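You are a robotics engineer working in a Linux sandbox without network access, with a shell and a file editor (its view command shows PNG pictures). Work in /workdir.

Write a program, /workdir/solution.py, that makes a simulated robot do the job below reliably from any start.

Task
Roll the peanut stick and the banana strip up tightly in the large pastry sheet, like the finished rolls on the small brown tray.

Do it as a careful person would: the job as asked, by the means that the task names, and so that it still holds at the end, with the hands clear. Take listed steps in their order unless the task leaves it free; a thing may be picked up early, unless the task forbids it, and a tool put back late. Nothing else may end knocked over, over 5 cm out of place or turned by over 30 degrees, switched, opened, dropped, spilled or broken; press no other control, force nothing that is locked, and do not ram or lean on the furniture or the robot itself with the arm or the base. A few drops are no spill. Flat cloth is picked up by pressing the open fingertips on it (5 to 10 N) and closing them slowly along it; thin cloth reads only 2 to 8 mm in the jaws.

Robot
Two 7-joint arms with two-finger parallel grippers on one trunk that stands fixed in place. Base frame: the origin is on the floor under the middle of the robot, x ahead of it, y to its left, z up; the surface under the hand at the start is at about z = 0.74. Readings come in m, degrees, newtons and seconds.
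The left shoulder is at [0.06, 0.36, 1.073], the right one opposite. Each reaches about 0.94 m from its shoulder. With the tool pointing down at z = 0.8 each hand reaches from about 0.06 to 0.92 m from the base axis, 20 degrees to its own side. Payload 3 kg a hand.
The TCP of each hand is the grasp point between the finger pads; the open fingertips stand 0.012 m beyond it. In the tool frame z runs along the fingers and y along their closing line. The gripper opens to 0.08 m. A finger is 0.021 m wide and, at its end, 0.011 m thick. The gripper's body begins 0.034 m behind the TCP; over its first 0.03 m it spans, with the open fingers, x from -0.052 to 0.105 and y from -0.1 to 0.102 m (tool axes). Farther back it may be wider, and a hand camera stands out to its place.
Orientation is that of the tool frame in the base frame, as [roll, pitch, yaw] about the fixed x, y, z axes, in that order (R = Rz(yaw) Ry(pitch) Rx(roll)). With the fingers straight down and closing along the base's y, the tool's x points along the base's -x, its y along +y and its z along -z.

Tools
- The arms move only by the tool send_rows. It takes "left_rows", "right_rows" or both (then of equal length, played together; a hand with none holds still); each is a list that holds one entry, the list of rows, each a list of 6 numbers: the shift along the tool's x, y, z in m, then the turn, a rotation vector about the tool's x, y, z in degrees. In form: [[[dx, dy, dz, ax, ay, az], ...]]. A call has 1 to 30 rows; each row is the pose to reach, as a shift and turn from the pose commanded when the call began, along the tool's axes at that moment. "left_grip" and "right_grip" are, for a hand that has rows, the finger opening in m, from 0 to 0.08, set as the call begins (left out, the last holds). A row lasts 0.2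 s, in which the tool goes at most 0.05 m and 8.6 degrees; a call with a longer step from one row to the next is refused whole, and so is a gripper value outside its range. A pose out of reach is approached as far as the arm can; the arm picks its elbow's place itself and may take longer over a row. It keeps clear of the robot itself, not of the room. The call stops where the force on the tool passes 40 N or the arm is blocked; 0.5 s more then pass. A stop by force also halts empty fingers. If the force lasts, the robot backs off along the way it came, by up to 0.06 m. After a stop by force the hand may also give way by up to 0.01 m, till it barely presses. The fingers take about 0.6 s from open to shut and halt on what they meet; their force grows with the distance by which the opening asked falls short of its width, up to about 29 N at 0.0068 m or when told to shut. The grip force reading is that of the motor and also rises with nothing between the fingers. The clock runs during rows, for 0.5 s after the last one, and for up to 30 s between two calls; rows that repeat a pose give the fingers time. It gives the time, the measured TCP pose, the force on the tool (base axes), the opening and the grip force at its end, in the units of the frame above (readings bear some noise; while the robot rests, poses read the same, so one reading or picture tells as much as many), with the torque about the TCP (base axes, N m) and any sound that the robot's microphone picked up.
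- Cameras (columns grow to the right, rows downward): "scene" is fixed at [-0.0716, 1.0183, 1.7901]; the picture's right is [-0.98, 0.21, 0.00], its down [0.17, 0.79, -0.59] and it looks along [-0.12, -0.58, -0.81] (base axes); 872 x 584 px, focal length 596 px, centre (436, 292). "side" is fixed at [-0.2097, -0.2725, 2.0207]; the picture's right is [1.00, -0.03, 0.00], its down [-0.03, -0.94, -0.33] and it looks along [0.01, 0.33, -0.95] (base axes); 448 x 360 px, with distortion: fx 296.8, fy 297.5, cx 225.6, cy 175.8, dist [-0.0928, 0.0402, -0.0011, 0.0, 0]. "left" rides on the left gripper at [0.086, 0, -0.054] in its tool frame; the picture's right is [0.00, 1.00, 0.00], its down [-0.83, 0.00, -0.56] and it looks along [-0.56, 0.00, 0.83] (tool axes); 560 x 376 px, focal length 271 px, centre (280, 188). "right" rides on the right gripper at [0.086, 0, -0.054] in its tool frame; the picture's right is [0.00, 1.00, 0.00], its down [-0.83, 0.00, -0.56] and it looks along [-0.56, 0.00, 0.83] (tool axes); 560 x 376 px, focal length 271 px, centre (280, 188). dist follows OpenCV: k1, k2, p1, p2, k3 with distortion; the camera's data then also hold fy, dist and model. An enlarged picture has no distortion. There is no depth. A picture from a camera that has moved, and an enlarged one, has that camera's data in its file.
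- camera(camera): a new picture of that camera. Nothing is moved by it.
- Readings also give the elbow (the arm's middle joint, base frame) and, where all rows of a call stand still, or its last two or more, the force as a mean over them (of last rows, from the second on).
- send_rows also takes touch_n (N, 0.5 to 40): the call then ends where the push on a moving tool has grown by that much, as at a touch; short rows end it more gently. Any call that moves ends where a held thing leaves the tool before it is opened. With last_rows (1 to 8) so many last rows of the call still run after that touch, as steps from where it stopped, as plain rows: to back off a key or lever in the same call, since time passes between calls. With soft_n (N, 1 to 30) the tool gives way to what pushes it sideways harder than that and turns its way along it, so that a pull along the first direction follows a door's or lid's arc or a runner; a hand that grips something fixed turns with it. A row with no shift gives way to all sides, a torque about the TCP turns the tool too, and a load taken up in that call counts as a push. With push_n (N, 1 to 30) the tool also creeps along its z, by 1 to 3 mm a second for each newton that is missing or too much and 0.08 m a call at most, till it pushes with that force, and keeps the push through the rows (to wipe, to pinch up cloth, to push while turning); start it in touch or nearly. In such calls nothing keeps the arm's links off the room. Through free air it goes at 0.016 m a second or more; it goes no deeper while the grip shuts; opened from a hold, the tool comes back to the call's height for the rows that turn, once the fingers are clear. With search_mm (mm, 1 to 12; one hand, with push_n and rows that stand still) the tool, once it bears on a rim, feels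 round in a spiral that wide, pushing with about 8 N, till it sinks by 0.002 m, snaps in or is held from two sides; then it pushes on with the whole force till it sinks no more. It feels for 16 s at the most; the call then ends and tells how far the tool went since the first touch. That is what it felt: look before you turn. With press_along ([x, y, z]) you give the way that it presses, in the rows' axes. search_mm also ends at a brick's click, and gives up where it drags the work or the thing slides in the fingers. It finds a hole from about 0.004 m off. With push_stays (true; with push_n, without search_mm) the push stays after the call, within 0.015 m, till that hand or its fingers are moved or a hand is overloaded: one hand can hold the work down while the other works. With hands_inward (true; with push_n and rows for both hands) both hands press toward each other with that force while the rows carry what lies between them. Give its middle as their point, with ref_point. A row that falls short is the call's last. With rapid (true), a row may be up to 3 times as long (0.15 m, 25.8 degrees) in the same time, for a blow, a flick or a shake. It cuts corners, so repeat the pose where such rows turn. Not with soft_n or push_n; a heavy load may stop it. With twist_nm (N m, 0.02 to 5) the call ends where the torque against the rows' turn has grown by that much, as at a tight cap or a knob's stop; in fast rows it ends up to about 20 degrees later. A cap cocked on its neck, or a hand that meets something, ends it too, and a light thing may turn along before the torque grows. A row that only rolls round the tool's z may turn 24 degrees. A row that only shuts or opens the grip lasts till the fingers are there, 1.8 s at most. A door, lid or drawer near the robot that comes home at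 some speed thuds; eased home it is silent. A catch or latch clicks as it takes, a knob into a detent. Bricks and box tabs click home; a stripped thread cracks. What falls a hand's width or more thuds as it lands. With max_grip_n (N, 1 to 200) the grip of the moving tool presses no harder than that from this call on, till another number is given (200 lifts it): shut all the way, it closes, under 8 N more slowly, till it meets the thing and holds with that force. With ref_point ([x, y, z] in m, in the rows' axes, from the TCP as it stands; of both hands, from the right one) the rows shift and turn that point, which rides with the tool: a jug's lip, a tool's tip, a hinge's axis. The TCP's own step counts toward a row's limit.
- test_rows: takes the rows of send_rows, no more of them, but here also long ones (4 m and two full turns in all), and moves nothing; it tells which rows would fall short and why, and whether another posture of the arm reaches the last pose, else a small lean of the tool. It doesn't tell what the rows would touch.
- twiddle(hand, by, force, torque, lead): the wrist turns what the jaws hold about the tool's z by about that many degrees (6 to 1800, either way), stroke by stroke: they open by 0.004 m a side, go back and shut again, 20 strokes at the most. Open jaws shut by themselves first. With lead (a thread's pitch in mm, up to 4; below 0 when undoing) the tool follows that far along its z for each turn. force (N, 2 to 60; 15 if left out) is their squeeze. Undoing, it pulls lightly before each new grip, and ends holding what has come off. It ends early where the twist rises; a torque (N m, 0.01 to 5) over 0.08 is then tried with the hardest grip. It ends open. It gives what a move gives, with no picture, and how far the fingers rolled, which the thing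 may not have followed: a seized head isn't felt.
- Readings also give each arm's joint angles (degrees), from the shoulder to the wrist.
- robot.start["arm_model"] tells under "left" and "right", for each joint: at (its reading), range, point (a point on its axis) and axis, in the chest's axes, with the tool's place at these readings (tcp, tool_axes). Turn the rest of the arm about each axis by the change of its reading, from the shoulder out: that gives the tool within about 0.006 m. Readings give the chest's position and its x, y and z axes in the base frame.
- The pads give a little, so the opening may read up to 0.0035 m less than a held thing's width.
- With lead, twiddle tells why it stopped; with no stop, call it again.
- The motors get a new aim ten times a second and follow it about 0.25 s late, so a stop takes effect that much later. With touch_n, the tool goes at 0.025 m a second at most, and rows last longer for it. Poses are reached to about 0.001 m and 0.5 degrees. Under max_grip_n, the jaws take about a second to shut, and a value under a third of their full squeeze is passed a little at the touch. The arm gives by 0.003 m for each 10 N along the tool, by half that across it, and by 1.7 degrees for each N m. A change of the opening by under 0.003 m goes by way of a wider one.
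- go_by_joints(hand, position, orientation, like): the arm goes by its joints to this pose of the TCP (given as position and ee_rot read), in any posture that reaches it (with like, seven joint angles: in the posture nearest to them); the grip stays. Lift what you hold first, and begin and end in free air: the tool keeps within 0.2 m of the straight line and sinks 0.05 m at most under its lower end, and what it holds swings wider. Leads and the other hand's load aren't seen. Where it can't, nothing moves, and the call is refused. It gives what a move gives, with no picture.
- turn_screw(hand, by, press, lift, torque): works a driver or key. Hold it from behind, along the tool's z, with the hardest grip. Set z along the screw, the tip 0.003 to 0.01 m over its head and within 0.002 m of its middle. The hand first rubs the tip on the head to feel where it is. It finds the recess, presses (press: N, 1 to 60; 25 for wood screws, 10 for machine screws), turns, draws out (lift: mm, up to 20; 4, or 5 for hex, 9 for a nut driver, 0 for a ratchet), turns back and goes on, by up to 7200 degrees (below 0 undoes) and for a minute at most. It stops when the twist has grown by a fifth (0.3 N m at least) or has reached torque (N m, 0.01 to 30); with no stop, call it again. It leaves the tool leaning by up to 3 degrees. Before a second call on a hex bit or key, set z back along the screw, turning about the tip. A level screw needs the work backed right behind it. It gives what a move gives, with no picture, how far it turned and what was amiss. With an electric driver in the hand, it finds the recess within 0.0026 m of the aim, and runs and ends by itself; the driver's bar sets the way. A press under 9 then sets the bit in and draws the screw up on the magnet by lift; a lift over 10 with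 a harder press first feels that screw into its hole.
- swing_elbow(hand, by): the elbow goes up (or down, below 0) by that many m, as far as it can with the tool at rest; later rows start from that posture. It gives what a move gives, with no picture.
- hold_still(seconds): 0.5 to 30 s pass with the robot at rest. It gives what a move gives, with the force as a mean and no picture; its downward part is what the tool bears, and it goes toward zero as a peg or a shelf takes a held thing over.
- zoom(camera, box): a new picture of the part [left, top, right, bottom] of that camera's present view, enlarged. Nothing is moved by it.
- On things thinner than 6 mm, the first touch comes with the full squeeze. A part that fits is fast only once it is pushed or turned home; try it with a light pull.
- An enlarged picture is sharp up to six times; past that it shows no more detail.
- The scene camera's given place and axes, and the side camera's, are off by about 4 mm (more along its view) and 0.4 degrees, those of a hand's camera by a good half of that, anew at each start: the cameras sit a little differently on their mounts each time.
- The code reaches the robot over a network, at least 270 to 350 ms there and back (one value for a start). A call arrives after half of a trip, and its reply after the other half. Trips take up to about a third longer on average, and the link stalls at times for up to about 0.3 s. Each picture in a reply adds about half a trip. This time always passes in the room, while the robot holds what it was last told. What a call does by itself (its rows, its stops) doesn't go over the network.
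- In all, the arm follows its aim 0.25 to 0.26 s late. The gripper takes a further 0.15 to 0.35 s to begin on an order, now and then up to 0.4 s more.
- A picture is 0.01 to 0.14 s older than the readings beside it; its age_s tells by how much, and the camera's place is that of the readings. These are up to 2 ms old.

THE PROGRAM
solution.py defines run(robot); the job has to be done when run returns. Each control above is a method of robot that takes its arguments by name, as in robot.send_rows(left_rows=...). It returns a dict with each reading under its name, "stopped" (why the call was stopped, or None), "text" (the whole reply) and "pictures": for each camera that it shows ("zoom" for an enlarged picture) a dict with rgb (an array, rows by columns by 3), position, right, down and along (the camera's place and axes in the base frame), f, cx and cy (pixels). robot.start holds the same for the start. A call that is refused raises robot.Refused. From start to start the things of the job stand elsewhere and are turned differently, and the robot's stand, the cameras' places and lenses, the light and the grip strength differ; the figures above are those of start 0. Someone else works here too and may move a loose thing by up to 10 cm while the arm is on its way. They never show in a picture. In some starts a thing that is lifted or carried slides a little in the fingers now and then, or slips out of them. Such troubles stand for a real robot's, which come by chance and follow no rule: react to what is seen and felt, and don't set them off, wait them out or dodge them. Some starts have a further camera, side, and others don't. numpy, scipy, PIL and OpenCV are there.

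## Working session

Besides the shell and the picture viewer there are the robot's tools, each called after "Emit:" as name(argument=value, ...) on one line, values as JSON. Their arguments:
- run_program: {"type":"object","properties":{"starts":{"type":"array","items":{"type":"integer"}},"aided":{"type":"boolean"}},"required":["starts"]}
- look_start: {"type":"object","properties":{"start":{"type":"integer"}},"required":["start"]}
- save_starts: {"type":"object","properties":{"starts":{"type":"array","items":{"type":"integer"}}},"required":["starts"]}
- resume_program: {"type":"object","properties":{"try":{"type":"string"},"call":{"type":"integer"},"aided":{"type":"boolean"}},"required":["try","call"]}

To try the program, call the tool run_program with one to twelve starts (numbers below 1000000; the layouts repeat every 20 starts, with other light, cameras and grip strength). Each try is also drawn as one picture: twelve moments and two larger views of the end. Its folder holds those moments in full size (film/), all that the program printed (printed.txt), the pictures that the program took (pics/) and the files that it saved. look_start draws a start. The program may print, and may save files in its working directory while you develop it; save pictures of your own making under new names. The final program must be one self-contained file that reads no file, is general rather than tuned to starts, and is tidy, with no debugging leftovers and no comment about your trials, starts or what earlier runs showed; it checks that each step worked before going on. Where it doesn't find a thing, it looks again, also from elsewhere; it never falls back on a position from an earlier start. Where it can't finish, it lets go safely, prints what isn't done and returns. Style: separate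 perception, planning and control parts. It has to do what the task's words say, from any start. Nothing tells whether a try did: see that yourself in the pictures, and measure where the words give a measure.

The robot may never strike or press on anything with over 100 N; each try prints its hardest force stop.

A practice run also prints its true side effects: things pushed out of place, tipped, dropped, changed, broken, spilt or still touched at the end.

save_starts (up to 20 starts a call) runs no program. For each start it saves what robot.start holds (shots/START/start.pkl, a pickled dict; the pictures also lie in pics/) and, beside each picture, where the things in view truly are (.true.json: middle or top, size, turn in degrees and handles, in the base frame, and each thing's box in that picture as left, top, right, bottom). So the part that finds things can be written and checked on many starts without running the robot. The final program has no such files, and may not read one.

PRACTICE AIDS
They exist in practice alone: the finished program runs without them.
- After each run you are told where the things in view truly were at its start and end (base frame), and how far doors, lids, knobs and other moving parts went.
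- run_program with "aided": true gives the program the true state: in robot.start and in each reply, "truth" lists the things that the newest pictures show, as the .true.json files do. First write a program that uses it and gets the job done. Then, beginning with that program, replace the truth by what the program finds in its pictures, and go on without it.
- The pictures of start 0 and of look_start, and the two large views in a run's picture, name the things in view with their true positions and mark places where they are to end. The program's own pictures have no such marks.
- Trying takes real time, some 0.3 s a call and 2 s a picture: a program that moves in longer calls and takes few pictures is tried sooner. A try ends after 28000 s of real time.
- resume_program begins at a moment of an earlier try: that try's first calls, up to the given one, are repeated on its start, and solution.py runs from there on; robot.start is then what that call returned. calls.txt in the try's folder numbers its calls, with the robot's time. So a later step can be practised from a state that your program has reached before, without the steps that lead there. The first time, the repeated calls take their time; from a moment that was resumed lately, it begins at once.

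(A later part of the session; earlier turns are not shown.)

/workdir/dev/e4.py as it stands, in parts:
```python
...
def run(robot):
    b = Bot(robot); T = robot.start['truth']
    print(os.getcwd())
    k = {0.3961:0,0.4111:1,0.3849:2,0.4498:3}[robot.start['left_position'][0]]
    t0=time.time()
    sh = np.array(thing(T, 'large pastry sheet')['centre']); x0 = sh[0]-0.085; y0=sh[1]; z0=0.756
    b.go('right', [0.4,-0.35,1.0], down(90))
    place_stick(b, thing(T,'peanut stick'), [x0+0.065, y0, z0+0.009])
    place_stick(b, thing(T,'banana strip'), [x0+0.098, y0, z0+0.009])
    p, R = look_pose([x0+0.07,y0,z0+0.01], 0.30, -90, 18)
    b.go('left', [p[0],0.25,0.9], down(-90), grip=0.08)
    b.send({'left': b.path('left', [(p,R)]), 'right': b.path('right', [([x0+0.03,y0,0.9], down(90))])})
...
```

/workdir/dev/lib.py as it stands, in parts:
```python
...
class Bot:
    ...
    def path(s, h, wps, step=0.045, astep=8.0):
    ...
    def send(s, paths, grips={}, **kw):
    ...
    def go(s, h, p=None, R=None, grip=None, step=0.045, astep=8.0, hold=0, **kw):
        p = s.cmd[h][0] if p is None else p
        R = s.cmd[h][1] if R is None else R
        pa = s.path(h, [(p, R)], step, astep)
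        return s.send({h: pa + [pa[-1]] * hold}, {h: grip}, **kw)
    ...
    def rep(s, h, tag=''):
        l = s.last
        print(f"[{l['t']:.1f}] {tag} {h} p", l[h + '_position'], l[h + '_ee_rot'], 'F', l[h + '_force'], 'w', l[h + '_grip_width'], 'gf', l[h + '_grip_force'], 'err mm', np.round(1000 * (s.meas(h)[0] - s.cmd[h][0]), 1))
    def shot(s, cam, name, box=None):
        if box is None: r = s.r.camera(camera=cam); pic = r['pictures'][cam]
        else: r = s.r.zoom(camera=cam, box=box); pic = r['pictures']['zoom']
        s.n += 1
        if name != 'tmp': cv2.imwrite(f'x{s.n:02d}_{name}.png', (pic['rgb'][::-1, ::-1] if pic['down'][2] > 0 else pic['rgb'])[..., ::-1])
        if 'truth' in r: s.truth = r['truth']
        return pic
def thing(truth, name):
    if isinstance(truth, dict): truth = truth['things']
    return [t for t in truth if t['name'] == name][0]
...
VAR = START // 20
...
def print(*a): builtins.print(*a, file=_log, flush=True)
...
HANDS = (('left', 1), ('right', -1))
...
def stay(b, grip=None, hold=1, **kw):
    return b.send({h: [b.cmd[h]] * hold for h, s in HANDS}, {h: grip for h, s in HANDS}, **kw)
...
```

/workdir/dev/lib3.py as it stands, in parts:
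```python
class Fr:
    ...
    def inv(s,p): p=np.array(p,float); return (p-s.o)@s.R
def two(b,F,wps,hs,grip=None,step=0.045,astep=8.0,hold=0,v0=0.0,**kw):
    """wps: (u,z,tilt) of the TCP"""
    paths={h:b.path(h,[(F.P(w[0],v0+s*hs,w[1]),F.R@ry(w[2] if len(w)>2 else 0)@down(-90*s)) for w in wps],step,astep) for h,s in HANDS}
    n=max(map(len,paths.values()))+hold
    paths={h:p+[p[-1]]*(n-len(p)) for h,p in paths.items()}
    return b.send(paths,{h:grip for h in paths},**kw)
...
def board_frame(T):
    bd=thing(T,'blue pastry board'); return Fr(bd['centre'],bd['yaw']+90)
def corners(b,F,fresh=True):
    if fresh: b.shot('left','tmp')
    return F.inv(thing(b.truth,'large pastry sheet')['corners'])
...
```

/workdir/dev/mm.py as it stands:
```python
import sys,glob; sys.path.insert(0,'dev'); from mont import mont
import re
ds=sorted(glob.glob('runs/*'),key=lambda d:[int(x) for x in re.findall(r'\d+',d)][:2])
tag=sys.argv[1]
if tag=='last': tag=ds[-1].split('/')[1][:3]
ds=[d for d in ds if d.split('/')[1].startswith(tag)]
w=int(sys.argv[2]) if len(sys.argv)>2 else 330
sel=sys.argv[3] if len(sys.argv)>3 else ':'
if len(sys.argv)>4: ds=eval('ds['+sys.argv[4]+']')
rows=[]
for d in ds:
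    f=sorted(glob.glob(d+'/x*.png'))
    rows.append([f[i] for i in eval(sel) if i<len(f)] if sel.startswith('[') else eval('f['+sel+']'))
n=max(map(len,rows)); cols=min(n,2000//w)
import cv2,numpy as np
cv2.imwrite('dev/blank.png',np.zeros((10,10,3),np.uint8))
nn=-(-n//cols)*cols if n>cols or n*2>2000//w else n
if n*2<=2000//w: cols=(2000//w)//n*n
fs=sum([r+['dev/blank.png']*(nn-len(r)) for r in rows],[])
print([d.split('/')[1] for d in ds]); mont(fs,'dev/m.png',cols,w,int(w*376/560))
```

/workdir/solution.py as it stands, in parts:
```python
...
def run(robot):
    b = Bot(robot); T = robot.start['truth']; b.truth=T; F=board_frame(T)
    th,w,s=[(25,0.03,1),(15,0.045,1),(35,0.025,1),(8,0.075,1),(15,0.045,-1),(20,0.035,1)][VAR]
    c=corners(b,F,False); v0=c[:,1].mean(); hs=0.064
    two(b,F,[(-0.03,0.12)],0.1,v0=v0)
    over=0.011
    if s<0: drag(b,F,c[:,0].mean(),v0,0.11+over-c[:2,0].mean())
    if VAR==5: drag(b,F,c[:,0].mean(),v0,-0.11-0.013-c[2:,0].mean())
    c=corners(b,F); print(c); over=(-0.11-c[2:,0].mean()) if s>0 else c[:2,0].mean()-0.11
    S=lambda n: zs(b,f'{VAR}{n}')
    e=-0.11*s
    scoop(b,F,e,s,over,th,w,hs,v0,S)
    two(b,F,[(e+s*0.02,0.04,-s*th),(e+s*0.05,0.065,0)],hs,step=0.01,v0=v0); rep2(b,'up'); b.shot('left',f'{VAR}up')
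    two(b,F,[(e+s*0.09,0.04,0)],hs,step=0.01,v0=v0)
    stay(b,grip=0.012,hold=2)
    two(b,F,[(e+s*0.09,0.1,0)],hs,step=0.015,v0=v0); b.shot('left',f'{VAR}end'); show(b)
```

View /workdir/dev/m.png

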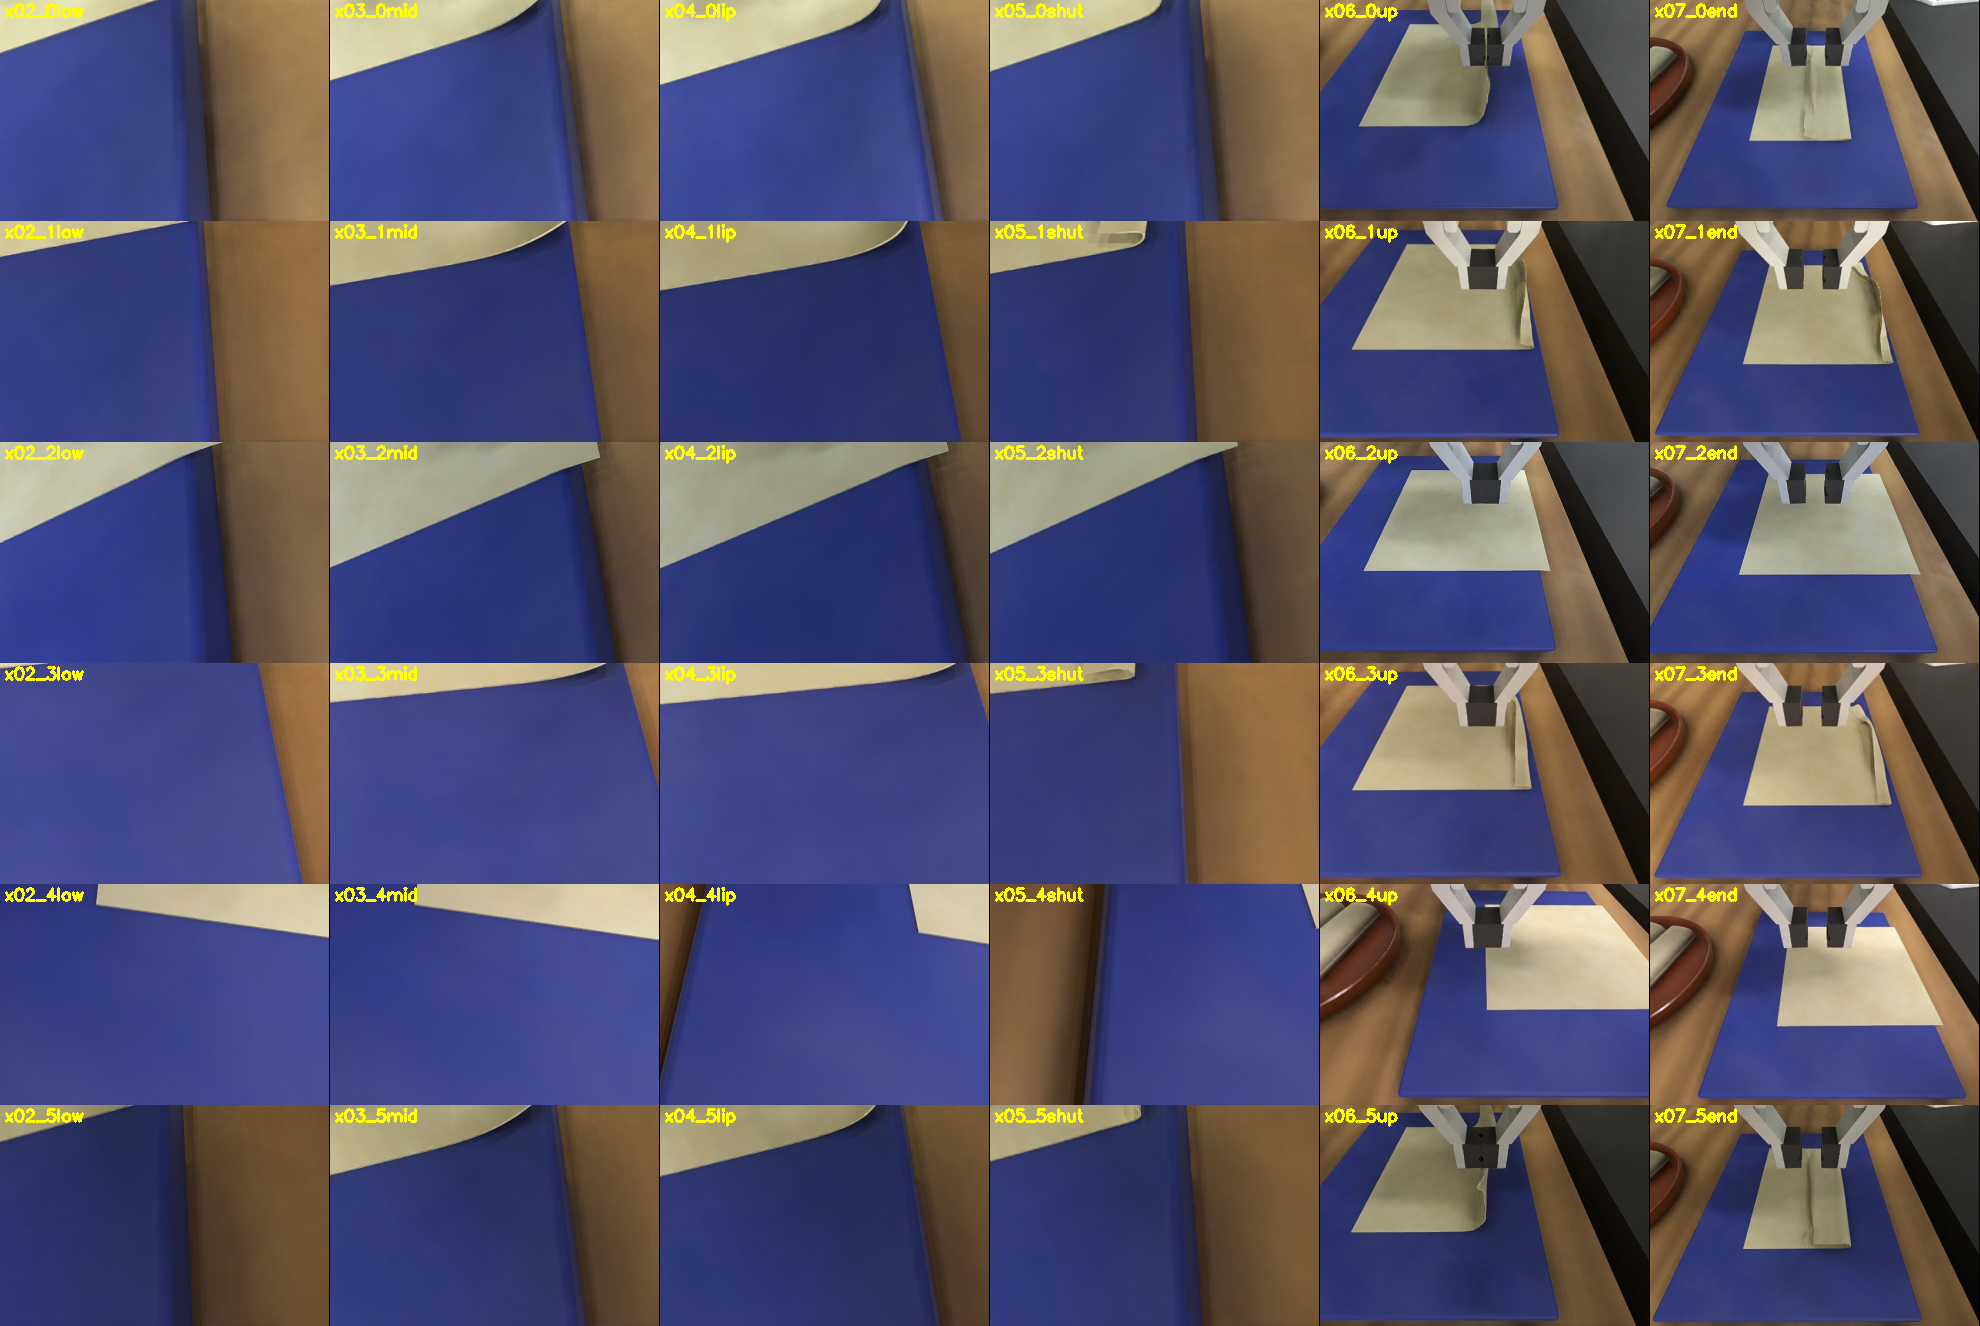

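```bash
cd /workdir; cat dev/e9.py; for d in runs/011*; do echo $d; cut -c1-220 $d/log.txt | grep -v "right p" | grep -v "stick\|strip" | tail -7; done; cat runs/012_start91/calls.txt | head -12 | cut -c1-400
```

```text
def run(robot):
    b = Bot(robot); T = robot.start['truth']
    L=0.055
    x0,y0,z0,xc = setup(b,T,0.138-L)
    x1=x0+0.17; hs=0.066; xs=xc+0.016
    S=lambda n: (b.shot('left',f'{VAR}{n}',[130,150,430,352]))
    both(b, [(x1,y0,0.1,z0+0.08)])
    def resync(F,t=0):
        for h, s in HANDS: b.cmd[h] = (b.meas(h)[0] - [0, 0, 0.0003*F], ry(t)@down(-90*s))
    if VAR in (0,1,4):
        t=[0,-10,0,0,8][VAR]; off=0.011
        both(b, [(x1+0.006+off, y0, hs, z0+0.045,t)], grip=0.0)
        both(b, [(x1+0.006+off, y0, hs, z0+0.018,t)], step=0.015)
        stay(b,push_n=3,hold=6); rep2(b,'press'); resync(3,t); z=b.cmd['left'][0][2]
        both(b, [(x1-0.014+off, y0, hs, z,t)], step=0.003, push_n=3); rep2(b,'push'); resync(3,t); S('push')
        r=L-0.014
    else:
        t=[0,0,0,2,0,0][VAR]; w=0.035; d=0.025; g=0.016 if VAR!=5 else 0.008; off=-g/2
        x=x1-d+w/2
        both(b, [(x, y0, hs, z0+0.045,t)], grip=w)
        both(b, [(x, y0, hs, z0+0.018,t)], step=0.015)
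        stay(b,push_n=8,hold=6); rep2(b,'press')
        stay(b,push_n=8,hold=5,grip=g,max_grip_n=200); rep2(b,'push'); resync(8,t); S('push')
        r=x+g/2-xs
    for i,angs in enumerate([(7,14),(22,30),(40,50),(60,70)]):
        both(b,[(xs+off+r*np.cos(np.radians(a)),y0,hs,z0+0.012+r*np.sin(np.radians(a))*0.85,t) for a in angs],step=0.003); S(f'a{angs[-1]}')
    both(b,[(xs+off-0.005,y0,hs,z0+0.04,t),(xs+off-0.03,y0,hs,z0+0.035,t)],step=0.004); S('over')
runs/011_start0
[14.8] put left p [0.4271, -0.0015, 0.7714] [179.7, -0.1, 90.2] F [0.7, 1.7, -0.2] w 0.015 gf 10.2 err mm [ 0.1 -1.5 -0.1]
STOP stopped in row 4 (left hand): the force on the tool passed its limit at 40 N (the readings are from after the stop); the commanded pose is now the measured one
[25.0] grasp left p [0.3528, 0.3059, 0.7521] [-179.7, -0.3, 115.8] F [0.1, -0.7, -0.2] w 0.0153 gf 10.8 err mm [ 0.  -0.1  0. ]
[29.5] put left p [0.4587, -0.0017, 0.7709] [179.8, 0.0, 89.8] F [0.5, 0.7, 0.2] w 0.0153 gf 10.7 err mm [-0.3 -1.7 -0.6]
[41.2] squeeze left p [0.4428, 0.0013, 0.7721] [179.8, 0.0, 89.8] F [0.3, -0.1, -0.1] w 0.0308 gf 6.8 err mm [-0.2  1.3 -0.4]
[53.8] press left p [0.5306, 0.0644, 0.768] [-179.9, -0.1, 89.9] F [0.1, 1.4, 3.8] w 0.0 gf 0.0 err mm [0. 0. 0.]
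[56.3] push left p [0.5124, 0.066, 0.7679] [180.0, 0.0, 89.9] F [2.7, 0.1, 3.0] w 0.0 gf 1.1 err mm [0. 0. 0.]
runs/011_start100
[16.2] put left p [0.4272, -0.0014, 0.7706] [-179.9, 0.2, 90.0] F [1.3, 0.1, 1.4] w 0.0151 gf 11.6 err mm [ 0.2 -1.4 -0.9]
[25.9] grasp left p [0.3501, 0.3043, 0.7537] [180.0, -0.1, 116.1] F [0.4, 0.1, 0.0] w 0.0149 gf 9.9 err mm [-2.9  0.3 -0.3]
[30.4] put left p [0.4596, 0.0013, 0.7728] [179.9, 0.1, 90.0] F [-0.5, -0.1, -0.5] w 0.0149 gf 9.6 err mm [0.6 1.3 1.3]
[42.4] squeeze left p [0.4435, -0.0015, 0.7737] [179.9, 0.1, 90.0] F [-0.6, 0.4, 0.6] w 0.031 gf 7.4 err mm [ 0.5 -1.5  1.2]
[57.3] press left p [0.5068, 0.065, 0.769] [-179.8, 0.0, 89.9] F [-2.1, 2.4, 8.9] w 0.0359 gf 1.0 err mm [0. 0. 0.]
[59.7] push left p [0.5056, 0.0646, 0.7689] [-179.8, 0.1, 89.9] F [-3.4, 1.4, 7.1] w 0.0086 gf 2.6 err mm [0. 0. 0.]
STOP stopped in row 3 (right hand): the held thing left the tool; the commanded pose is now the measured one
runs/011_start20
[11.2] grasp left p [0.4292, 0.2887, 0.7572] [179.8, 0.2, 91.1] F [0.1, 0.5, 0.3] w 0.0154 gf 8.2 err mm [-0.8  0.7 -0.8]
[15.6] put left p [0.4263, 0.0007, 0.772] [-179.8, -0.1, 89.8] F [0.3, 0.6, 0.0] w 0.0154 gf 8.2 err mm [-0.7  0.7  0.5]
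[24.9] grasp left p [0.3533, 0.3042, 0.7536] [-180.0, 0.2, 116.2] F [0.7, 0.1, 0.7] w 0.0155 gf 8.3 err mm [ 0.3  0.2 -0.4]
[31.1] put left p [0.4591, -0.0006, 0.7715] [-180.0, 0.0, 90.1] F [0.1, -0.6, 0.0] w 0.0155 gf 8.7 err mm [ 0.1 -0.6  0. ]
[43.0] squeeze left p [0.4427, 0.0005, 0.7727] [-180.0, 0.0, 90.1] F [0.0, -0.9, 0.2] w 0.0307 gf 9.7 err mm [-0.3  0.5  0.2]
[57.2] press left p [0.5326, 0.0655, 0.7695] [170.1, 0.0, 89.9] F [-1.0, 1.0, 4.9] w 0.0 gf 15.8 err mm [0. 0. 0.]
[59.6] push left p [0.5132, 0.0666, 0.7695] [169.9, 0.0, 89.9] F [4.1, 0.6, 5.3] w 0.0 gf 15.4 err mm [0. 0. 0.]
runs/011_start40
[10.9] grasp left p [0.4303, 0.2875, 0.7584] [-179.8, -0.2, 91.2] F [1.4, -0.1, 0.7] w 0.0148 gf 12.0 err mm [ 0.3 -0.5  0.4]
[16.1] put left p [0.427, 0.0006, 0.7729] [-179.8, -0.2, 90.1] F [-0.5, 0.0, 0.7] w 0.0148 gf 12.6 err mm [0.  0.6 1.4]
[26.9] grasp left p [0.3528, 0.304, 0.7548] [179.9, 0.0, 116.2] F [-0.3, 0.2, -0.1] w 0.0147 gf 12.1 err mm [-0.2  0.   0.8]
[31.7] put left p [0.4587, -0.0005, 0.7724] [-179.9, 0.1, 89.8] F [0.1, -0.2, -0.2] w 0.0147 gf 12.2 err mm [-0.3 -0.5  0.9]
[44.4] squeeze left p [0.4418, 0.0004, 0.773] [-179.9, 0.1, 89.8] F [0.8, 0.3, -0.7] w 0.0312 gf 6.9 err mm [-1.2  0.4  0.5]
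[58.0] press left p [0.5069, 0.0658, 0.7691] [-180.0, 0.1, 89.9] F [-1.2, 2.0, 7.7] w 0.0354 gf 0.7 err mm [0. 0. 0.]
[61.0] push left p [0.5058, 0.0651, 0.7691] [-180.0, 0.2, 90.0] F [-4.0, -0.1, 9.7] w 0.0164 gf 2.3 err mm [0. 0. 0.]
runs/011_start60
[11.4] grasp left p [0.4316, 0.2895, 0.7571] [179.9, -0.1, 91.2] F [0.1, -0.3, 1.5] w 0.0151 gf 9.4 err mm [ 1.6  1.5 -0.9]
[15.7] put left p [0.4286, -0.0019, 0.7701] [179.9, 0.0, 90.1] F [0.7, 0.6, 0.4] w 0.0151 gf 8.7 err mm [ 1.6 -1.9 -1.4]
[25.2] grasp left p [0.3536, 0.3048, 0.7548] [179.8, -0.1, 115.9] F [-0.2, -1.0, -0.4] w 0.0151 gf 10.6 err mm [0.6 0.8 0.8]
[29.9] put left p [0.4593, 0.0016, 0.7711] [179.9, -0.2, 90.0] F [1.2, -0.5, 2.7] w 0.0151 gf 11.1 err mm [ 0.3  1.6 -0.4]
[41.7] squeeze left p [0.4433, -0.0008, 0.7717] [179.8, -0.1, 90.0] F [0.2, -0.9, -0.1] w 0.0308 gf 7.3 err mm [ 0.3 -0.8 -0.8]
[54.5] press left p [0.5064, 0.0673, 0.7689] [-178.3, -0.2, 90.1] F [-2.3, 3.6, 8.2] w 0.0347 gf 0.1 err mm [0. 0. 0.]
[56.7] push left p [0.5075, 0.0672, 0.7687] [-177.9, 0.2, 90.1] F [0.9, 2.2, 6.6] w 0.0155 gf 0.1 err mm [0. 0. 0.]
runs/011_start80
[10.6] grasp left p [0.4285, 0.2896, 0.7595] [180.0, -0.1, 91.2] F [-0.5, -0.4, -0.6] w 0.0148 gf 11.0 err mm [-1.5  1.6  1.5]
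[14.9] put left p [0.4271, -0.0016, 0.7723] [179.7, 0.1, 90.1] F [-0.1, 0.1, 0.1] w 0.0148 gf 10.8 err mm [ 0.1 -1.6  0.8]
[24.6] grasp left p [0.3527, 0.3017, 0.7567] [180.0, 0.0, 115.9] F [0.5, 0.2, 0.2] w 0.0151 gf 10.2 err mm [-0.3 -2.3  2.7]
[29.1] put left p [0.4592, 0.0008, 0.7727] [179.9, 0.0, 90.1] F [-1.7, -0.5, 1.0] w 0.0151 gf 10.9 err mm [0.2 0.8 1.2]
[41.8] squeeze left p [0.443, 0.0011, 0.7733] [179.9, 0.0, 90.1] F [0.6, 0.3, -0.1] w 0.0311 gf 6.4 err mm [0.  1.1 0.8]
[55.3] press left p [0.5309, 0.065, 0.7695] [-172.0, 0.2, 90.1] F [-0.2, -0.1, 1.7] w 0.0 gf 0.0 err mm [0. 0. 0.]
[57.7] push left p [0.5105, 0.0661, 0.7695] [-172.0, 0.2, 90.0] F [-0.8, 0.2, -0.7] w 0.0 gf 0.1 err mm [0. 0. 0.]
1 3.6 s send_rows
2 5.3 s send_rows
3 6.8 s send_rows
4 8.6 s send_rows
5 10.1 s send_rows
6 11.6 s send_rows
7 12.0 s camera
8 14.9 s send_rows
9 16.8 s send_rows
10 17.2 s zoom
11 20.1 s send_rows
12 20.4 s zoom
```

```bash
cd /workdir; cat > dev/e11.py <<'E'
def run(robot):
    b = Bot(robot); T = robot.start['truth']; b.truth=T; F=board_frame(T)
    c=corners(b,F,False); v0=c[:,1].mean(); hs=0.062; u=c[:,0].mean()
    two(b,F,[(u,0.12)],0.1,v0=v0)
    def lg(tag):
        c=corners(b,F); l=b.last; bd=thing(b.truth,'blue pastry board')['centre']
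        print(tag,'tcp',np.round(1000*F.inv(l['left_position']),1),np.round(1000*F.inv(l['right_position']),1),'F',l['left_force'],l['right_force'],'sheet',np.round(1000*c[:,0]),'board',bd)
    w=[0.04,0.04,0.04,0.0,0.0,0.0,0.04,0.0][VAR]; t=[0,0,0,15,0,-15,0,0][VAR]
    if VAR==4: u=c[2:,0].mean()-0.004-0.011+0.003
    two(b,F,[(u,0.04,t)],hs,grip=w,v0=v0)
    two(b,F,[(u,0.019,t)],hs,step=0.012,v0=v0)
    if VAR in (2,6):
        N=2 if VAR==2 else 8
        stay(b,push_n=N,hold=8); lg('press')
        for d in (1,1,1,-1,-1):
            b.send({h:b.path(h,[(b.cmd[h][0]+[0.01*d,0,0],b.cmd[h][1])],0.002) for h,s in HANDS},push_n=N); lg(f'd{d}')
    else:
        for h,s in HANDS:
            b.go(h,b.cmd[h][0]-[0,0,0.012],step=0.001,touch_n=2); b.rep(h,'touch')
        dz=[0.0003,0.001,0,0.0005,0.0003,0.0005,0,0.0005][VAR]
        for h,s in HANDS: b.cmd[h]=(b.cmd[h][0]-[0,0,dz],b.cmd[h][1])
        stay(b); lg('press')
        for d in (1,1,1,-1,-1):
            b.send({h:b.path(h,[(b.cmd[h][0]+[0.01*d,0,0],b.cmd[h][1])],0.003) for h,s in HANDS}); lg(f'd{d}')
    b.shot('left',f'{VAR}end')
    b.send({h:b.path(h,[(b.cmd[h][0]+[0,0,0.05],b.cmd[h][1])],0.015) for h,s in HANDS}); lg('end')
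E
cat dev/lib.py dev/lib2.py dev/lib3.py dev/e11.py > solution.py
```

```text
(no output)
```

Emit:
run_program(starts=[8,28,48,68,88,108,128,148], aided=true)

```text
start 8: the program ran to its end; ended at 27 s after 20 calls; force stops 0; side effects: none; picture: runs/013_start8/film.png
truly, at the start (base frame, m): large pastry sheet middle [0.479, -0.05, 0.756]; peanut stick middle [0.513, 0.202, 0.752], turned -89.0 degrees; banana strip middle [0.421, 0.197, 0.748], turned -103.0 degrees; filling dish middle [0.536, 0.212, 0.745], turned -89.0 degrees; blue pastry board middle [0.49, -0.032, 0.748], turned -90.0 degrees; finished pastry roll middle [0.757, 0.069, 0.754], turned -54.0 degrees
truly, at the end (base frame, m): large pastry sheet middle [0.481, -0.049, 0.756]; peanut stick middle [0.513, 0.202, 0.752], turned -89.0 degrees; banana strip middle [0.421, 0.197, 0.748], turned -103.0 degrees; blue pastry board middle [0.49, -0.032, 0.748], turned -90.0 degrees; filling dish middle [0.536, 0.212, 0.745], turned -89.0 degrees; finished pastry roll middle [0.757, 0.069, 0.754], turned -54.0 degrees; small brown tray middle [0.782, 0.086, 0.751], turned -57.0 degrees; finished pastry roll middle [0.805, 0.101, 0.754], turned -61.0 degrees

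start 28: the program ran to its end; ended at 28 s after 20 calls; force stops 0; side effects: none; picture: runs/013_start28/film.png
truly, at the start (base frame, m): large pastry sheet middle [0.479, -0.05, 0.756]; peanut stick middle [0.513, 0.202, 0.752], turned -89.0 degrees; banana strip middle [0.421, 0.197, 0.748], turned -103.0 degrees; blue pastry board middle [0.49, -0.032, 0.748], turned -90.0 degrees; filling dish middle [0.536, 0.212, 0.745], turned -89.0 degrees; finished pastry roll middle [0.757, 0.07, 0.754], turned -54.0 degrees; small brown tray middle [0.782, 0.086, 0.751], turned -57.0 degrees; finished pastry roll middle [0.805, 0.101, 0.754], turned -61.0 degrees
truly, at the end (base frame, m): large pastry sheet middle [0.479, -0.05, 0.756]; peanut stick middle [0.513, 0.202, 0.752], turned -89.0 degrees; banana strip middle [0.421, 0.197, 0.748], turned -103.0 degrees; blue pastry board middle [0.49, -0.032, 0.748], turned -90.0 degrees; filling dish middle [0.536, 0.212, 0.745], turned -89.0 degrees; finished pastry roll middle [0.757, 0.07, 0.754], turned -54.0 degrees; small brown tray middle [0.782, 0.086, 0.751], turned -57.0 degrees; finished pastry roll middle [0.805, 0.101, 0.754], turned -61.0 degrees

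start 48: the program ran to its end; ended at 26 s after 18 calls; force stops 0; side effects: none; picture: runs/013_start48/film.png
truly, at the start (base frame, m): large pastry sheet middle [0.479, -0.05, 0.756]; peanut stick middle [0.513, 0.202, 0.752], turned -89.0 degrees; banana strip middle [0.421, 0.197, 0.748], turned -103.0 degrees; blue pastry board middle [0.49, -0.032, 0.748], turned -90.0 degrees; filling dish middle [0.536, 0.212, 0.745], turned -89.0 degrees; finished pastry roll middle [0.757, 0.07, 0.754], turned -54.0 degrees; small brown tray middle [0.782, 0.086, 0.751], turned -57.0 degrees; finished pastry roll middle [0.805, 0.101, 0.754], turned -61.0 degrees
truly, at the end (base frame, m): large pastry sheet middle [0.47, -0.049, 0.756]; peanut stick middle [0.513, 0.202, 0.752], turned -89.0 degrees; banana strip middle [0.421, 0.197, 0.748], turned -103.0 degrees; blue pastry board middle [0.49, -0.032, 0.748], turned -90.0 degrees; filling dish middle [0.536, 0.212, 0.745], turned -89.0 degrees; finished pastry roll middle [0.757, 0.07, 0.754], turned -54.0 degrees; small brown tray middle [0.782, 0.086, 0.751], turned -57.0 degrees; finished pastry roll middle [0.805, 0.101, 0.754], turned -61.0 degrees

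start 68: the program ran to its end; ended at 27 s after 20 calls; force stops 0; side effects: none; picture: runs/013_start68/film.png
truly, at the start (base frame, m): large pastry sheet middle [0.479, -0.05, 0.756]; peanut stick middle [0.513, 0.202, 0.752], turned -89.0 degrees; banana strip middle [0.421, 0.197, 0.748], turned -103.0 degrees; filling dish middle [0.536, 0.212, 0.745], turned -89.0 degrees; blue pastry board middle [0.49, -0.032, 0.748], turned -90.0 degrees; finished pastry roll middle [0.757, 0.069, 0.754], turned -54.0 degrees; small brown tray middle [0.782, 0.086, 0.751], turned -57.0 degrees; finished pastry roll middle [0.805, 0.101, 0.754], turned -61.0 degrees
truly, at the end (base frame, m): large pastry sheet middle [0.479, -0.05, 0.756]; peanut stick middle [0.513, 0.202, 0.752], turned -89.0 degrees; banana strip middle [0.421, 0.197, 0.748], turned -103.0 degrees; blue pastry board middle [0.49, -0.032, 0.748], turned -90.0 degrees; filling dish middle [0.536, 0.212, 0.745], turned -89.0 degrees; finished pastry roll middle [0.757, 0.069, 0.754], turned -54.0 degrees; small brown tray middle [0.782, 0.086, 0.751], turned -57.0 degrees; finished pastry roll middle [0.805, 0.101, 0.754], turned -61.0 degrees

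start 88: the program ran to its end; ended at 28 s after 20 calls; force stops 0; side effects: none; picture: runs/013_start88/film.png
truly, at the start (base frame, m): large pastry sheet middle [0.479, -0.05, 0.756]; peanut stick middle [0.513, 0.202, 0.752], turned -89.0 degrees; banana strip middle [0.421, 0.197, 0.748], turned -103.0 degrees; filling dish middle [0.536, 0.212, 0.745], turned -89.0 degrees; blue pastry board middle [0.49, -0.032, 0.748], turned -90.0 degrees; finished pastry roll middle [0.757, 0.069, 0.754], turned -54.0 degrees; small brown tray middle [0.782, 0.086, 0.751], turned -57.0 degrees; finished pastry roll middle [0.805, 0.101, 0.754], turned -61.0 degrees
truly, at the end (base frame, m): large pastry sheet middle [0.473, -0.056, 0.756]; peanut stick middle [0.513, 0.202, 0.752], turned -89.0 degrees; banana strip middle [0.421, 0.197, 0.748], turned -103.0 degrees; blue pastry board middle [0.49, -0.032, 0.748], turned -90.0 degrees; filling dish middle [0.536, 0.212, 0.745], turned -89.0 degrees; finished pastry roll middle [0.757, 0.069, 0.754], turned -54.0 degrees; small brown tray middle [0.782, 0.086, 0.751], turned -57.0 degrees; finished pastry roll middle [0.805, 0.101, 0.754], turned -61.0 degrees

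start 108: the program ran to its end; ended at 26 s after 20 calls; force stops 0; side effects: none; picture: runs/013_start108/film.png
truly, at the start (base frame, m): large pastry sheet middle [0.479, -0.05, 0.756]; peanut stick middle [0.513, 0.202, 0.752], turned -89.0 degrees; banana strip middle [0.421, 0.197, 0.748], turned -103.0 degrees; filling dish middle [0.536, 0.212, 0.745], turned -89.0 degrees; blue pastry board middle [0.49, -0.032, 0.748], turned -90.0 degrees; finished pastry roll middle [0.757, 0.07, 0.754], turned -54.0 degrees; small brown tray middle [0.782, 0.086, 0.751], turned -57.0 degrees; finished pastry roll middle [0.805, 0.101, 0.754], turned -61.0 degrees
truly, at the end (base frame, m): large pastry sheet middle [0.476, -0.051, 0.756]; peanut stick middle [0.513, 0.202, 0.752], turned -89.0 degrees; banana strip middle [0.421, 0.197, 0.748], turned -103.0 degrees; blue pastry board middle [0.49, -0.032, 0.748], turned -90.0 degrees; filling dish middle [0.536, 0.212, 0.745], turned -89.0 degrees; finished pastry roll middle [0.757, 0.07, 0.754], turned -54.0 degrees; small brown tray middle [0.782, 0.086, 0.751], turned -57.0 degrees; finished pastry roll middle [0.805, 0.101, 0.754], turned -61.0 degrees

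start 128: the program ran to its end; ended at 24 s after 18 calls; force stops 2, the hardest at 40 N; side effects: none; picture: runs/013_start128/film.png
truly, at the start (base frame, m): large pastry sheet middle [0.479, -0.05, 0.756]; peanut stick middle [0.513, 0.202, 0.752], turned -89.0 degrees; banana strip middle [0.421, 0.197, 0.748], turned -103.0 degrees; filling dish middle [0.536, 0.212, 0.745], turned -89.0 degrees; blue pastry board middle [0.49, -0.032, 0.748], turned -90.0 degrees; finished pastry roll middle [0.757, 0.069, 0.754], turned -54.0 degrees; small brown tray middle [0.782, 0.086, 0.751], turned -57.0 degrees; finished pastry roll middle [0.805, 0.101, 0.754], turned -61.0 degrees
truly, at the end (base frame, m): large pastry sheet middle [0.478, -0.051, 0.756]; peanut stick middle [0.513, 0.202, 0.752], turned -89.0 degrees; banana strip middle [0.421, 0.197, 0.748], turned -103.0 degrees; blue pastry board middle [0.49, -0.032, 0.748], turned -90.0 degrees; filling dish middle [0.536, 0.212, 0.745], turned -89.0 degrees; finished pastry roll middle [0.757, 0.069, 0.754], turned -54.0 degrees; small brown tray middle [0.782, 0.086, 0.751], turned -57.0 degrees; finished pastry roll middle [0.805, 0.101, 0.754], turned -61.0 degrees

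start 148: the program ran to its end; ended at 27 s after 20 calls; force stops 0; side effects: none; picture: runs/013_start148/film.png
truly, at the start (base frame, m): large pastry sheet middle [0.479, -0.05, 0.756]; peanut stick middle [0.513, 0.202, 0.752], turned -89.0 degrees; banana strip middle [0.421, 0.197, 0.748], turned -103.0 degrees; blue pastry board middle [0.49, -0.032, 0.748], turned -90.0 degrees; filling dish middle [0.536, 0.212, 0.745], turned -89.0 degrees; finished pastry roll middle [0.757, 0.069, 0.754], turned -54.0 degrees; small brown tray middle [0.782, 0.086, 0.751], turned -57.0 degrees
truly, at the end (base frame, m): large pastry sheet middle [0.473, -0.05, 0.756]; peanut stick middle [0.513, 0.202, 0.752], turned -89.0 degrees; banana strip middle [0.421, 0.197, 0.748], turned -103.0 degrees; blue pastry board middle [0.49, -0.032, 0.748], turned -90.0 degrees; filling dish middle [0.536, 0.212, 0.745], turned -89.0 degrees; finished pastry roll middle [0.757, 0.069, 0.754], turned -54.0 degrees; small brown tray middle [0.782, 0.086, 0.751], turned -57.0 degrees; finished pastry roll middle [0.805, 0.101, 0.754], turned -61.0 degrees
```

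```bash
cd /workdir; for d in $(ls -d runs/013* | sort -V); do echo $d; cut -c1-220 $d/log.txt | grep -v "right p"; done
```

```text
runs/013_start8
STOP stopped in row 9 (left hand): the force on the tool changed by as much as was asked; the commanded pose now lies on the row's line, as far along as the tool got
[9.4] touch left p [0.4786, 0.0115, 0.7693] [179.9, -0.2, 89.9] F [-0.5, 0.5, -0.3] w 0.04 gf 0.0 err mm [0. 0. 0.]
STOP stopped in row 9 (right hand): the force on the tool changed by as much as was asked; the commanded pose now lies on the row's line, as far along as the tool got
press tcp [-11.4  43.5  13.4] [ -9.3 -78.6  13.2] F [-0.3, -0.5, 0.4] [0.0, -0.5, 0.4] sheet [ 74.  74. -96. -96.] board [0.49, -0.032, 0.748]
d1 tcp [-1.4 43.1 13.2] [  0.6 -78.1  13.3] F [-1.1, 0.0, 3.2] [0.0, -0.3, 0.2] sheet [ 74.  75. -95. -96.] board [0.49, -0.032, 0.748]
d1 tcp [ 9.4 43.4 13.1] [ 11.3 -78.6  13.6] F [0.2, -1.4, 0.2] [-0.7, -0.6, 1.0] sheet [ 74.  75. -95. -96.] board [0.49, -0.032, 0.748]
d1 tcp [17.5 43.4 13.1] [ 21.2 -79.4  14.7] F [-2.8, -0.2, 3.9] [0.2, 0.9, -0.5] sheet [ 75.  77. -92. -95.] board [0.49, -0.032, 0.748]
d-1 tcp [ 8.5 44.1 14. ] [ 11.8 -78.4  14.3] F [-0.2, -0.4, 0.3] [-0.1, -1.6, -0.2] sheet [ 75.  75. -93. -95.] board [0.49, -0.032, 0.748]
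d-1 tcp [-2.4 42.7 13.8] [  0.7 -78.8  13.5] F [0.4, 0.2, -0.2] [-0.2, -0.3, 0.1] sheet [ 75.  75. -93. -95.] board [0.49, -0.032, 0.748]
end tcp [-3.  43.4 63.4] [  1.9 -81.3  61.4] F [-0.6, -0.3, -0.4] [0.3, -0.1, 0.9] sheet [ 75.  75. -93. -95.] board [0.49, -0.032, 0.748]
runs/013_start28
STOP stopped in row 8 (left hand): the force on the tool changed by as much as was asked; the commanded pose now lies on the row's line, as far along as the tool got
[9.8] touch left p [0.4798, 0.0114, 0.769] [-180.0, 0.1, 90.1] F [0.3, -0.2, -0.3] w 0.04 gf 0.1 err mm [0. 0. 0.]
STOP stopped in row 6 (right hand): the force on the tool changed by as much as was asked; the commanded pose now lies on the row's line, as far along as the tool got
press tcp [-11.1  43.3  13.4] [-12.1 -80.6  13.2] F [0.3, -0.3, 0.0] [0.3, -0.7, -0.7] sheet [ 74.  74. -96. -96.] board [0.49, -0.032, 0.748]
d1 tcp [-0.8 43.4 13.4] [ -1.2 -81.2  13.2] F [-0.9, -0.3, 0.7] [-0.7, -0.6, 0.7] sheet [ 74.  74. -96. -96.] board [0.49, -0.032, 0.748]
d1 tcp [ 8.7 43.8 13.7] [  9.1 -81.6  13.5] F [0.1, -0.7, 0.4] [-0.1, 0.3, 0.4] sheet [ 75.  74. -96. -95.] board [0.49, -0.032, 0.748]
d1 tcp [18.8 42.7 13.3] [ 18.3 -81.4  13.8] F [0.4, 0.3, 0.3] [-0.6, 0.7, 0.0] sheet [ 75.  74. -96. -95.] board [0.49, -0.032, 0.748]
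d-1 tcp [ 8.3 44.  13.6] [  9.4 -81.8  13.9] F [-0.1, 0.6, 0.8] [-0.8, -0.5, 0.0] sheet [ 75.  74. -96. -95.] board [0.49, -0.032, 0.748]
d-1 tcp [-1.4 43.7 13.2] [ -2.  -82.5  14. ] F [1.4, -0.9, -0.3] [-0.2, -0.8, 0.3] sheet [ 75.  74. -96. -95.] board [0.49, -0.032, 0.748]
end tcp [-1.6 43.2 63.1] [ -1.9 -82.   62.4] F [-0.2, 0.1, -0.9] [0.2, 0.2, -0.2] sheet [ 75.  74. -96. -95.] board [0.49, -0.032, 0.748]
runs/013_start48
press tcp [-9.6 44.1 13.2] [-11.3 -80.3  13.3] F [0.0, 0.0, 0.0] [0.5, -0.4, 0.3] sheet [ 74.  74. -96. -96.] board [0.49, -0.032, 0.748]
d1 tcp [-0.1 44.4 13.2] [ -1.  -80.3  13.2] F [-0.2, 0.6, 0.7] [0.1, -0.1, 0.4] sheet [ 75.  76. -93. -95.] board [0.49, -0.032, 0.748]
d1 tcp [10.2 44.7 13.2] [  8.8 -80.7  13.2] F [-0.8, 0.4, 3.1] [0.2, -0.2, 0.5] sheet [ 75.  78. -91. -95.] board [0.49, -0.032, 0.748]
d1 tcp [20.  44.1 13. ] [ 18.8 -80.3  13.2] F [-2.3, 1.4, 3.9] [0.2, 0.2, 1.4] sheet [ 80. -89. -94.  76.] board [0.49, -0.032, 0.748]
d-1 tcp [ 9.9 44.4 13.4] [  9.  -80.3  13.2] F [0.2, 0.0, 0.2] [1.4, 0.0, 2.4] sheet [  73.  -95. -100.   68.] board [0.49, -0.032, 0.748]
d-1 tcp [ 0.6 44.2 13.1] [ -0.7 -79.8  13.3] F [1.1, 0.4, 3.1] [2.0, -0.1, 3.1] sheet [  63.   64. -101. -104.] board [0.49, -0.032, 0.748]
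end tcp [ 0.4 44.6 62.6] [ -1.5 -79.9  62.6] F [-0.6, -0.4, 0.0] [-0.1, 0.1, 0.1] sheet [  63.   64. -102. -105.] board [0.49, -0.032, 0.748]
runs/013_start68
STOP stopped in row 6 (left hand): the force on the tool changed by as much as was asked; the commanded pose now lies on the row's line, as far along as the tool got
[9.7] touch left p [0.4788, 0.0117, 0.7713] [-165.0, -0.2, 89.9] F [-0.2, 0.5, -0.2] w 0.0001 gf 31.6 err mm [0. 0. 0.]
STOP stopped in row 7 (right hand): the force on the tool changed by as much as was asked; the commanded pose now lies on the row's line, as far along as the tool got
press tcp [-11.2  43.7  15.5] [-11.3 -78.5  15.6] F [-0.5, 0.5, -0.8] [-0.6, -1.1, 0.2] sheet [ 74.  74. -96. -96.] board [0.49, -0.032, 0.748]
d1 tcp [-1.9 44.4 15.6] [ -1.3 -79.1  15.5] F [-1.3, -0.2, 0.8] [0.5, -0.3, 0.5] sheet [ 74.  76. -93. -96.] board [0.49, -0.032, 0.748]
d1 tcp [ 8.2 44.3 15.4] [  8.6 -78.2  15.4] F [-0.1, 0.5, 0.0] [0.2, -0.3, 1.1] sheet [ 75.  76. -93. -95.] board [0.49, -0.032, 0.748]
d1 tcp [18.6 43.  15.6] [ 18.6 -78.5  15.4] F [-0.1, -0.6, 0.1] [0.1, 0.3, 0.0] sheet [ 78.  76. -93. -91.] board [0.49, -0.032, 0.748]
d-1 tcp [ 9.6 42.9 16.2] [  9.8 -79.1  15.3] F [-0.7, 0.2, -0.4] [1.9, -1.0, 2.4] sheet [ 70.  77. -93. -92.] board [0.49, -0.032, 0.748]
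d-1 tcp [-1.6 42.5 16.5] [ -1.2 -78.7  15.4] F [0.2, -0.2, -0.9] [0.9, 0.1, 1.1] sheet [ 77. -93. -94.  63.] board [0.49, -0.032, 0.748]
end tcp [-2.5 42.7 67. ] [ -1.5 -80.8  64.2] F [0.2, -0.1, -0.4] [0.5, -0.4, 0.7] sheet [ 77. -93. -94.  63.] board [0.49, -0.032, 0.748]
runs/013_start88
STOP stopped in row 10 (left hand): the force on the tool changed by as much as was asked; the commanded pose now lies on the row's line, as far along as the tool got
[9.5] touch left p [0.3818, 0.0121, 0.768] [179.8, -0.2, 90.2] F [-0.6, 0.6, -0.2] w 0.0 gf 32.1 err mm [0. 0. 0.]
STOP stopped in row 9 (right hand): the force on the tool changed by as much as was asked; the commanded pose now lies on the row's line, as far along as the tool got
press tcp [-108.2   44.1   12. ] [-108.   -81.1   11.9] F [-0.2, 0.4, -1.3] [0.7, 0.0, 0.1] sheet [ 74.  74. -96. -96.] board [0.49, -0.032, 0.748]
d1 tcp [-98.6  44.   12.3] [-97.5 -81.8  12.4] F [0.2, 0.2, -0.5] [0.7, -0.4, 0.3] sheet [ 74.  74. -89. -90.] board [0.49, -0.032, 0.748]
d1 tcp [-88.4  43.5  12.6] [-87.6 -81.8  12.4] F [0.0, 0.2, 0.7] [-0.8, 0.2, 1.8] sheet [ 74.  74. -83. -81.] board [0.49, -0.032, 0.748]
d1 tcp [-78.3  43.9  12.9] [-77.6 -81.3  12.8] F [0.0, -0.4, -0.1] [-1.2, 1.1, 3.3] sheet [ 74.  74. -74. -74.] board [0.49, -0.032, 0.748]
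d-1 tcp [-87.8  43.9  12.3] [-87.  -81.2  12.9] F [-0.1, 0.0, -0.1] [1.8, -0.6, 2.9] sheet [ 74. -75. -81.  69.] board [0.49, -0.032, 0.748]
d-1 tcp [-97.9  44.1  12.2] [-97.5 -81.7  13.1] F [0.2, -0.3, 0.5] [1.2, 0.3, 3.4] sheet [ 72. -76. -92.  58.] board [0.49, -0.032, 0.748]
end tcp [-98.5  43.6  62.1] [-97.5 -81.3  61.8] F [0.5, 0.7, -0.2] [0.4, -0.5, -0.6] sheet [ 72. -77. -92.  57.] board [0.49, -0.032, 0.748]
runs/013_start108
STOP stopped in row 7 (left hand): the force on the tool changed by as much as was asked; the commanded pose now lies on the row's line, as far along as the tool got
[8.7] touch left p [0.4788, 0.0123, 0.7702] [164.9, 0.0, 90.0] F [-0.4, 0.3, -0.4] w 0.0 gf 23.0 err mm [0. 0. 0.]
STOP stopped in row 7 (right hand): the force on the tool changed by as much as was asked; the commanded pose now lies on the row's line, as far along as the tool got
press tcp [-11.6  44.2  15.2] [-11.7 -79.8  15.3] F [0.0, 1.1, 0.4] [0.7, -0.2, 1.9] sheet [ 74.  74. -96. -96.] board [0.49, -0.032, 0.748]
d1 tcp [-1.1 44.6 15.8] [ -1.1 -80.6  15.3] F [-0.1, -0.6, 0.1] [-0.6, -0.3, 2.6] sheet [ 76.  74. -96. -93.] board [0.49, -0.032, 0.748]
d1 tcp [ 8.1 44.1 15.4] [  8.5 -80.8  15.1] F [-1.8, 0.7, 4.4] [-1.7, -1.3, 5.3] sheet [ 76.  75. -95. -91.] board [0.49, -0.032, 0.748]
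d1 tcp [18.4 44.4 15.4] [ 18.5 -80.3  15.2] F [1.0, 0.2, -0.2] [-0.4, -0.5, 3.0] sheet [ 77.  76. -93. -90.] board [0.49, -0.032, 0.748]
d-1 tcp [ 8.5 44.3 15.8] [  9.2 -80.2  15.1] F [-0.9, 0.4, -0.5] [1.4, 0.3, 2.4] sheet [ 76. -93. -94.  66.] board [0.49, -0.032, 0.748]
d-1 tcp [-2.  44.9 15.7] [ -0.4 -79.8  15.4] F [0.1, 0.0, 0.0] [1.7, -0.9, 2.5] sheet [ 76. -93. -96.  54.] board [0.49, -0.032, 0.748]
end tcp [-1.4 44.6 64.4] [ -1.7 -80.1  64.6] F [0.9, -0.6, -0.1] [-0.4, 0.1, -0.2] sheet [ 76. -93. -96.  53.] board [0.49, -0.032, 0.748]
runs/013_start128
press tcp [-11.5  43.9  13.2] [-12.1 -78.5  13. ] F [-2.2, 2.4, 8.5] [-3.4, -3.1, 13.4] sheet [ 74.  74. -96. -96.] board [0.49, -0.032, 0.748]
STOP stopped in row 6 (right hand): the force on the tool passed its limit at 40 N (the readings are from after the stop); the commanded pose is now the measured one
d1 tcp [-5.5 42.6 13.3] [ -6.1 -78.9  13.2] F [0.3, -0.9, 0.8] [0.4, -0.6, 2.3] sheet [ 78.  81. -87. -91.] board [0.49, -0.032, 0.748]
STOP stopped in row 4 (right hand): the force on the tool passed its limit at 40 N (the readings are from after the stop); the commanded pose is now the measured one
d1 tcp [-4.2 41.9 13.2] [ -2.9 -78.8  13.2] F [-0.3, 0.3, 0.0] [-0.4, -0.1, 2.5] sheet [ 84. -84. -90.  79.] board [0.49, -0.032, 0.748]
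d1 tcp [ 4.9 41.3 13.2] [  6.7 -78.5  13.3] F [-3.4, -1.0, 5.5] [-0.8, -1.2, 3.9] sheet [ 92. -73. -86.  83.] board [0.49, -0.032, 0.748]
d-1 tcp [-0.9 41.7 13.2] [  0.3 -78.7  13. ] F [5.1, 1.1, 8.3] [4.2, 0.0, 7.8] sheet [ 87. -78. -92.  77.] board [0.49, -0.032, 0.748]
d-1 tcp [-10.   41.9  13.2] [ -9.5 -78.9  13.2] F [5.2, -1.5, 8.2] [5.0, -0.7, 7.4] sheet [  78.  -86. -101.   67.] board [0.49, -0.032, 0.748]
end tcp [-14.1  43.2  59.2] [-11.2 -80.5  60.3] F [0.8, -0.1, -0.8] [0.1, 0.4, 0.0] sheet [  77.  -87. -101.   66.] board [0.49, -0.032, 0.748]
runs/013_start148
STOP stopped in row 8 (left hand): the force on the tool changed by as much as was asked; the commanded pose now lies on the row's line, as far along as the tool got
[9.3] touch left p [0.4792, 0.0121, 0.7693] [180.0, 0.0, 90.1] F [0.3, -0.8, 0.2] w 0.0003 gf 23.3 err mm [0. 0. 0.]
STOP stopped in row 7 (right hand): the force on the tool changed by as much as was asked; the commanded pose now lies on the row's line, as far along as the tool got
press tcp [-10.8  44.   13.3] [-12.1 -81.8  13.2] F [0.4, -1.2, 1.6] [0.4, -0.3, 0.2] sheet [ 74.  74. -96. -96.] board [0.49, -0.032, 0.748]
d1 tcp [-1.  44.6 13.6] [ -2.7 -81.8  13.3] F [0.0, 0.2, 0.8] [-0.7, -0.2, 1.2] sheet [ 74.  74. -96. -96.] board [0.49, -0.032, 0.748]
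d1 tcp [ 8.3 44.8 13.3] [  7.4 -82.2  13.9] F [-0.6, -0.6, 1.4] [-0.5, 0.3, 0.2] sheet [ 74.  74. -96. -96.] board [0.49, -0.032, 0.748]
d1 tcp [17.9 44.5 13.5] [ 17.6 -82.8  13. ] F [-0.7, 1.1, 3.4] [-0.9, -0.6, 4.6] sheet [ 75.  75. -95. -95.] board [0.49, -0.032, 0.748]
d-1 tcp [ 9.6 44.4 13.1] [  8.2 -82.2  14.4] F [2.1, -0.4, 2.9] [-1.2, 0.5, 0.5] sheet [ 74.  66. -96. -96.] board [0.49, -0.032, 0.748]
d-1 tcp [-1.4 44.9 14.1] [ -2.4 -81.4  13.2] F [-0.1, -0.2, -0.7] [1.4, 0.0, 2.1] sheet [ 69.  60. -99. -99.] board [0.49, -0.032, 0.748]
end tcp [-0.3 43.7 63.8] [ -2.3 -82.   63. ] F [-0.4, -0.1, -1.1] [0.1, 0.2, -0.2] sheet [ 69.  60. -99. -99.] board [0.49, -0.032, 0.748]
```

```bash
cd /workdir; python3 dev/mm.py last 490
```

```text
['013_start8', '013_start28', '013_start48', '013_start68', '013_start88', '013_start108', '013_start128', '013_start148']
```

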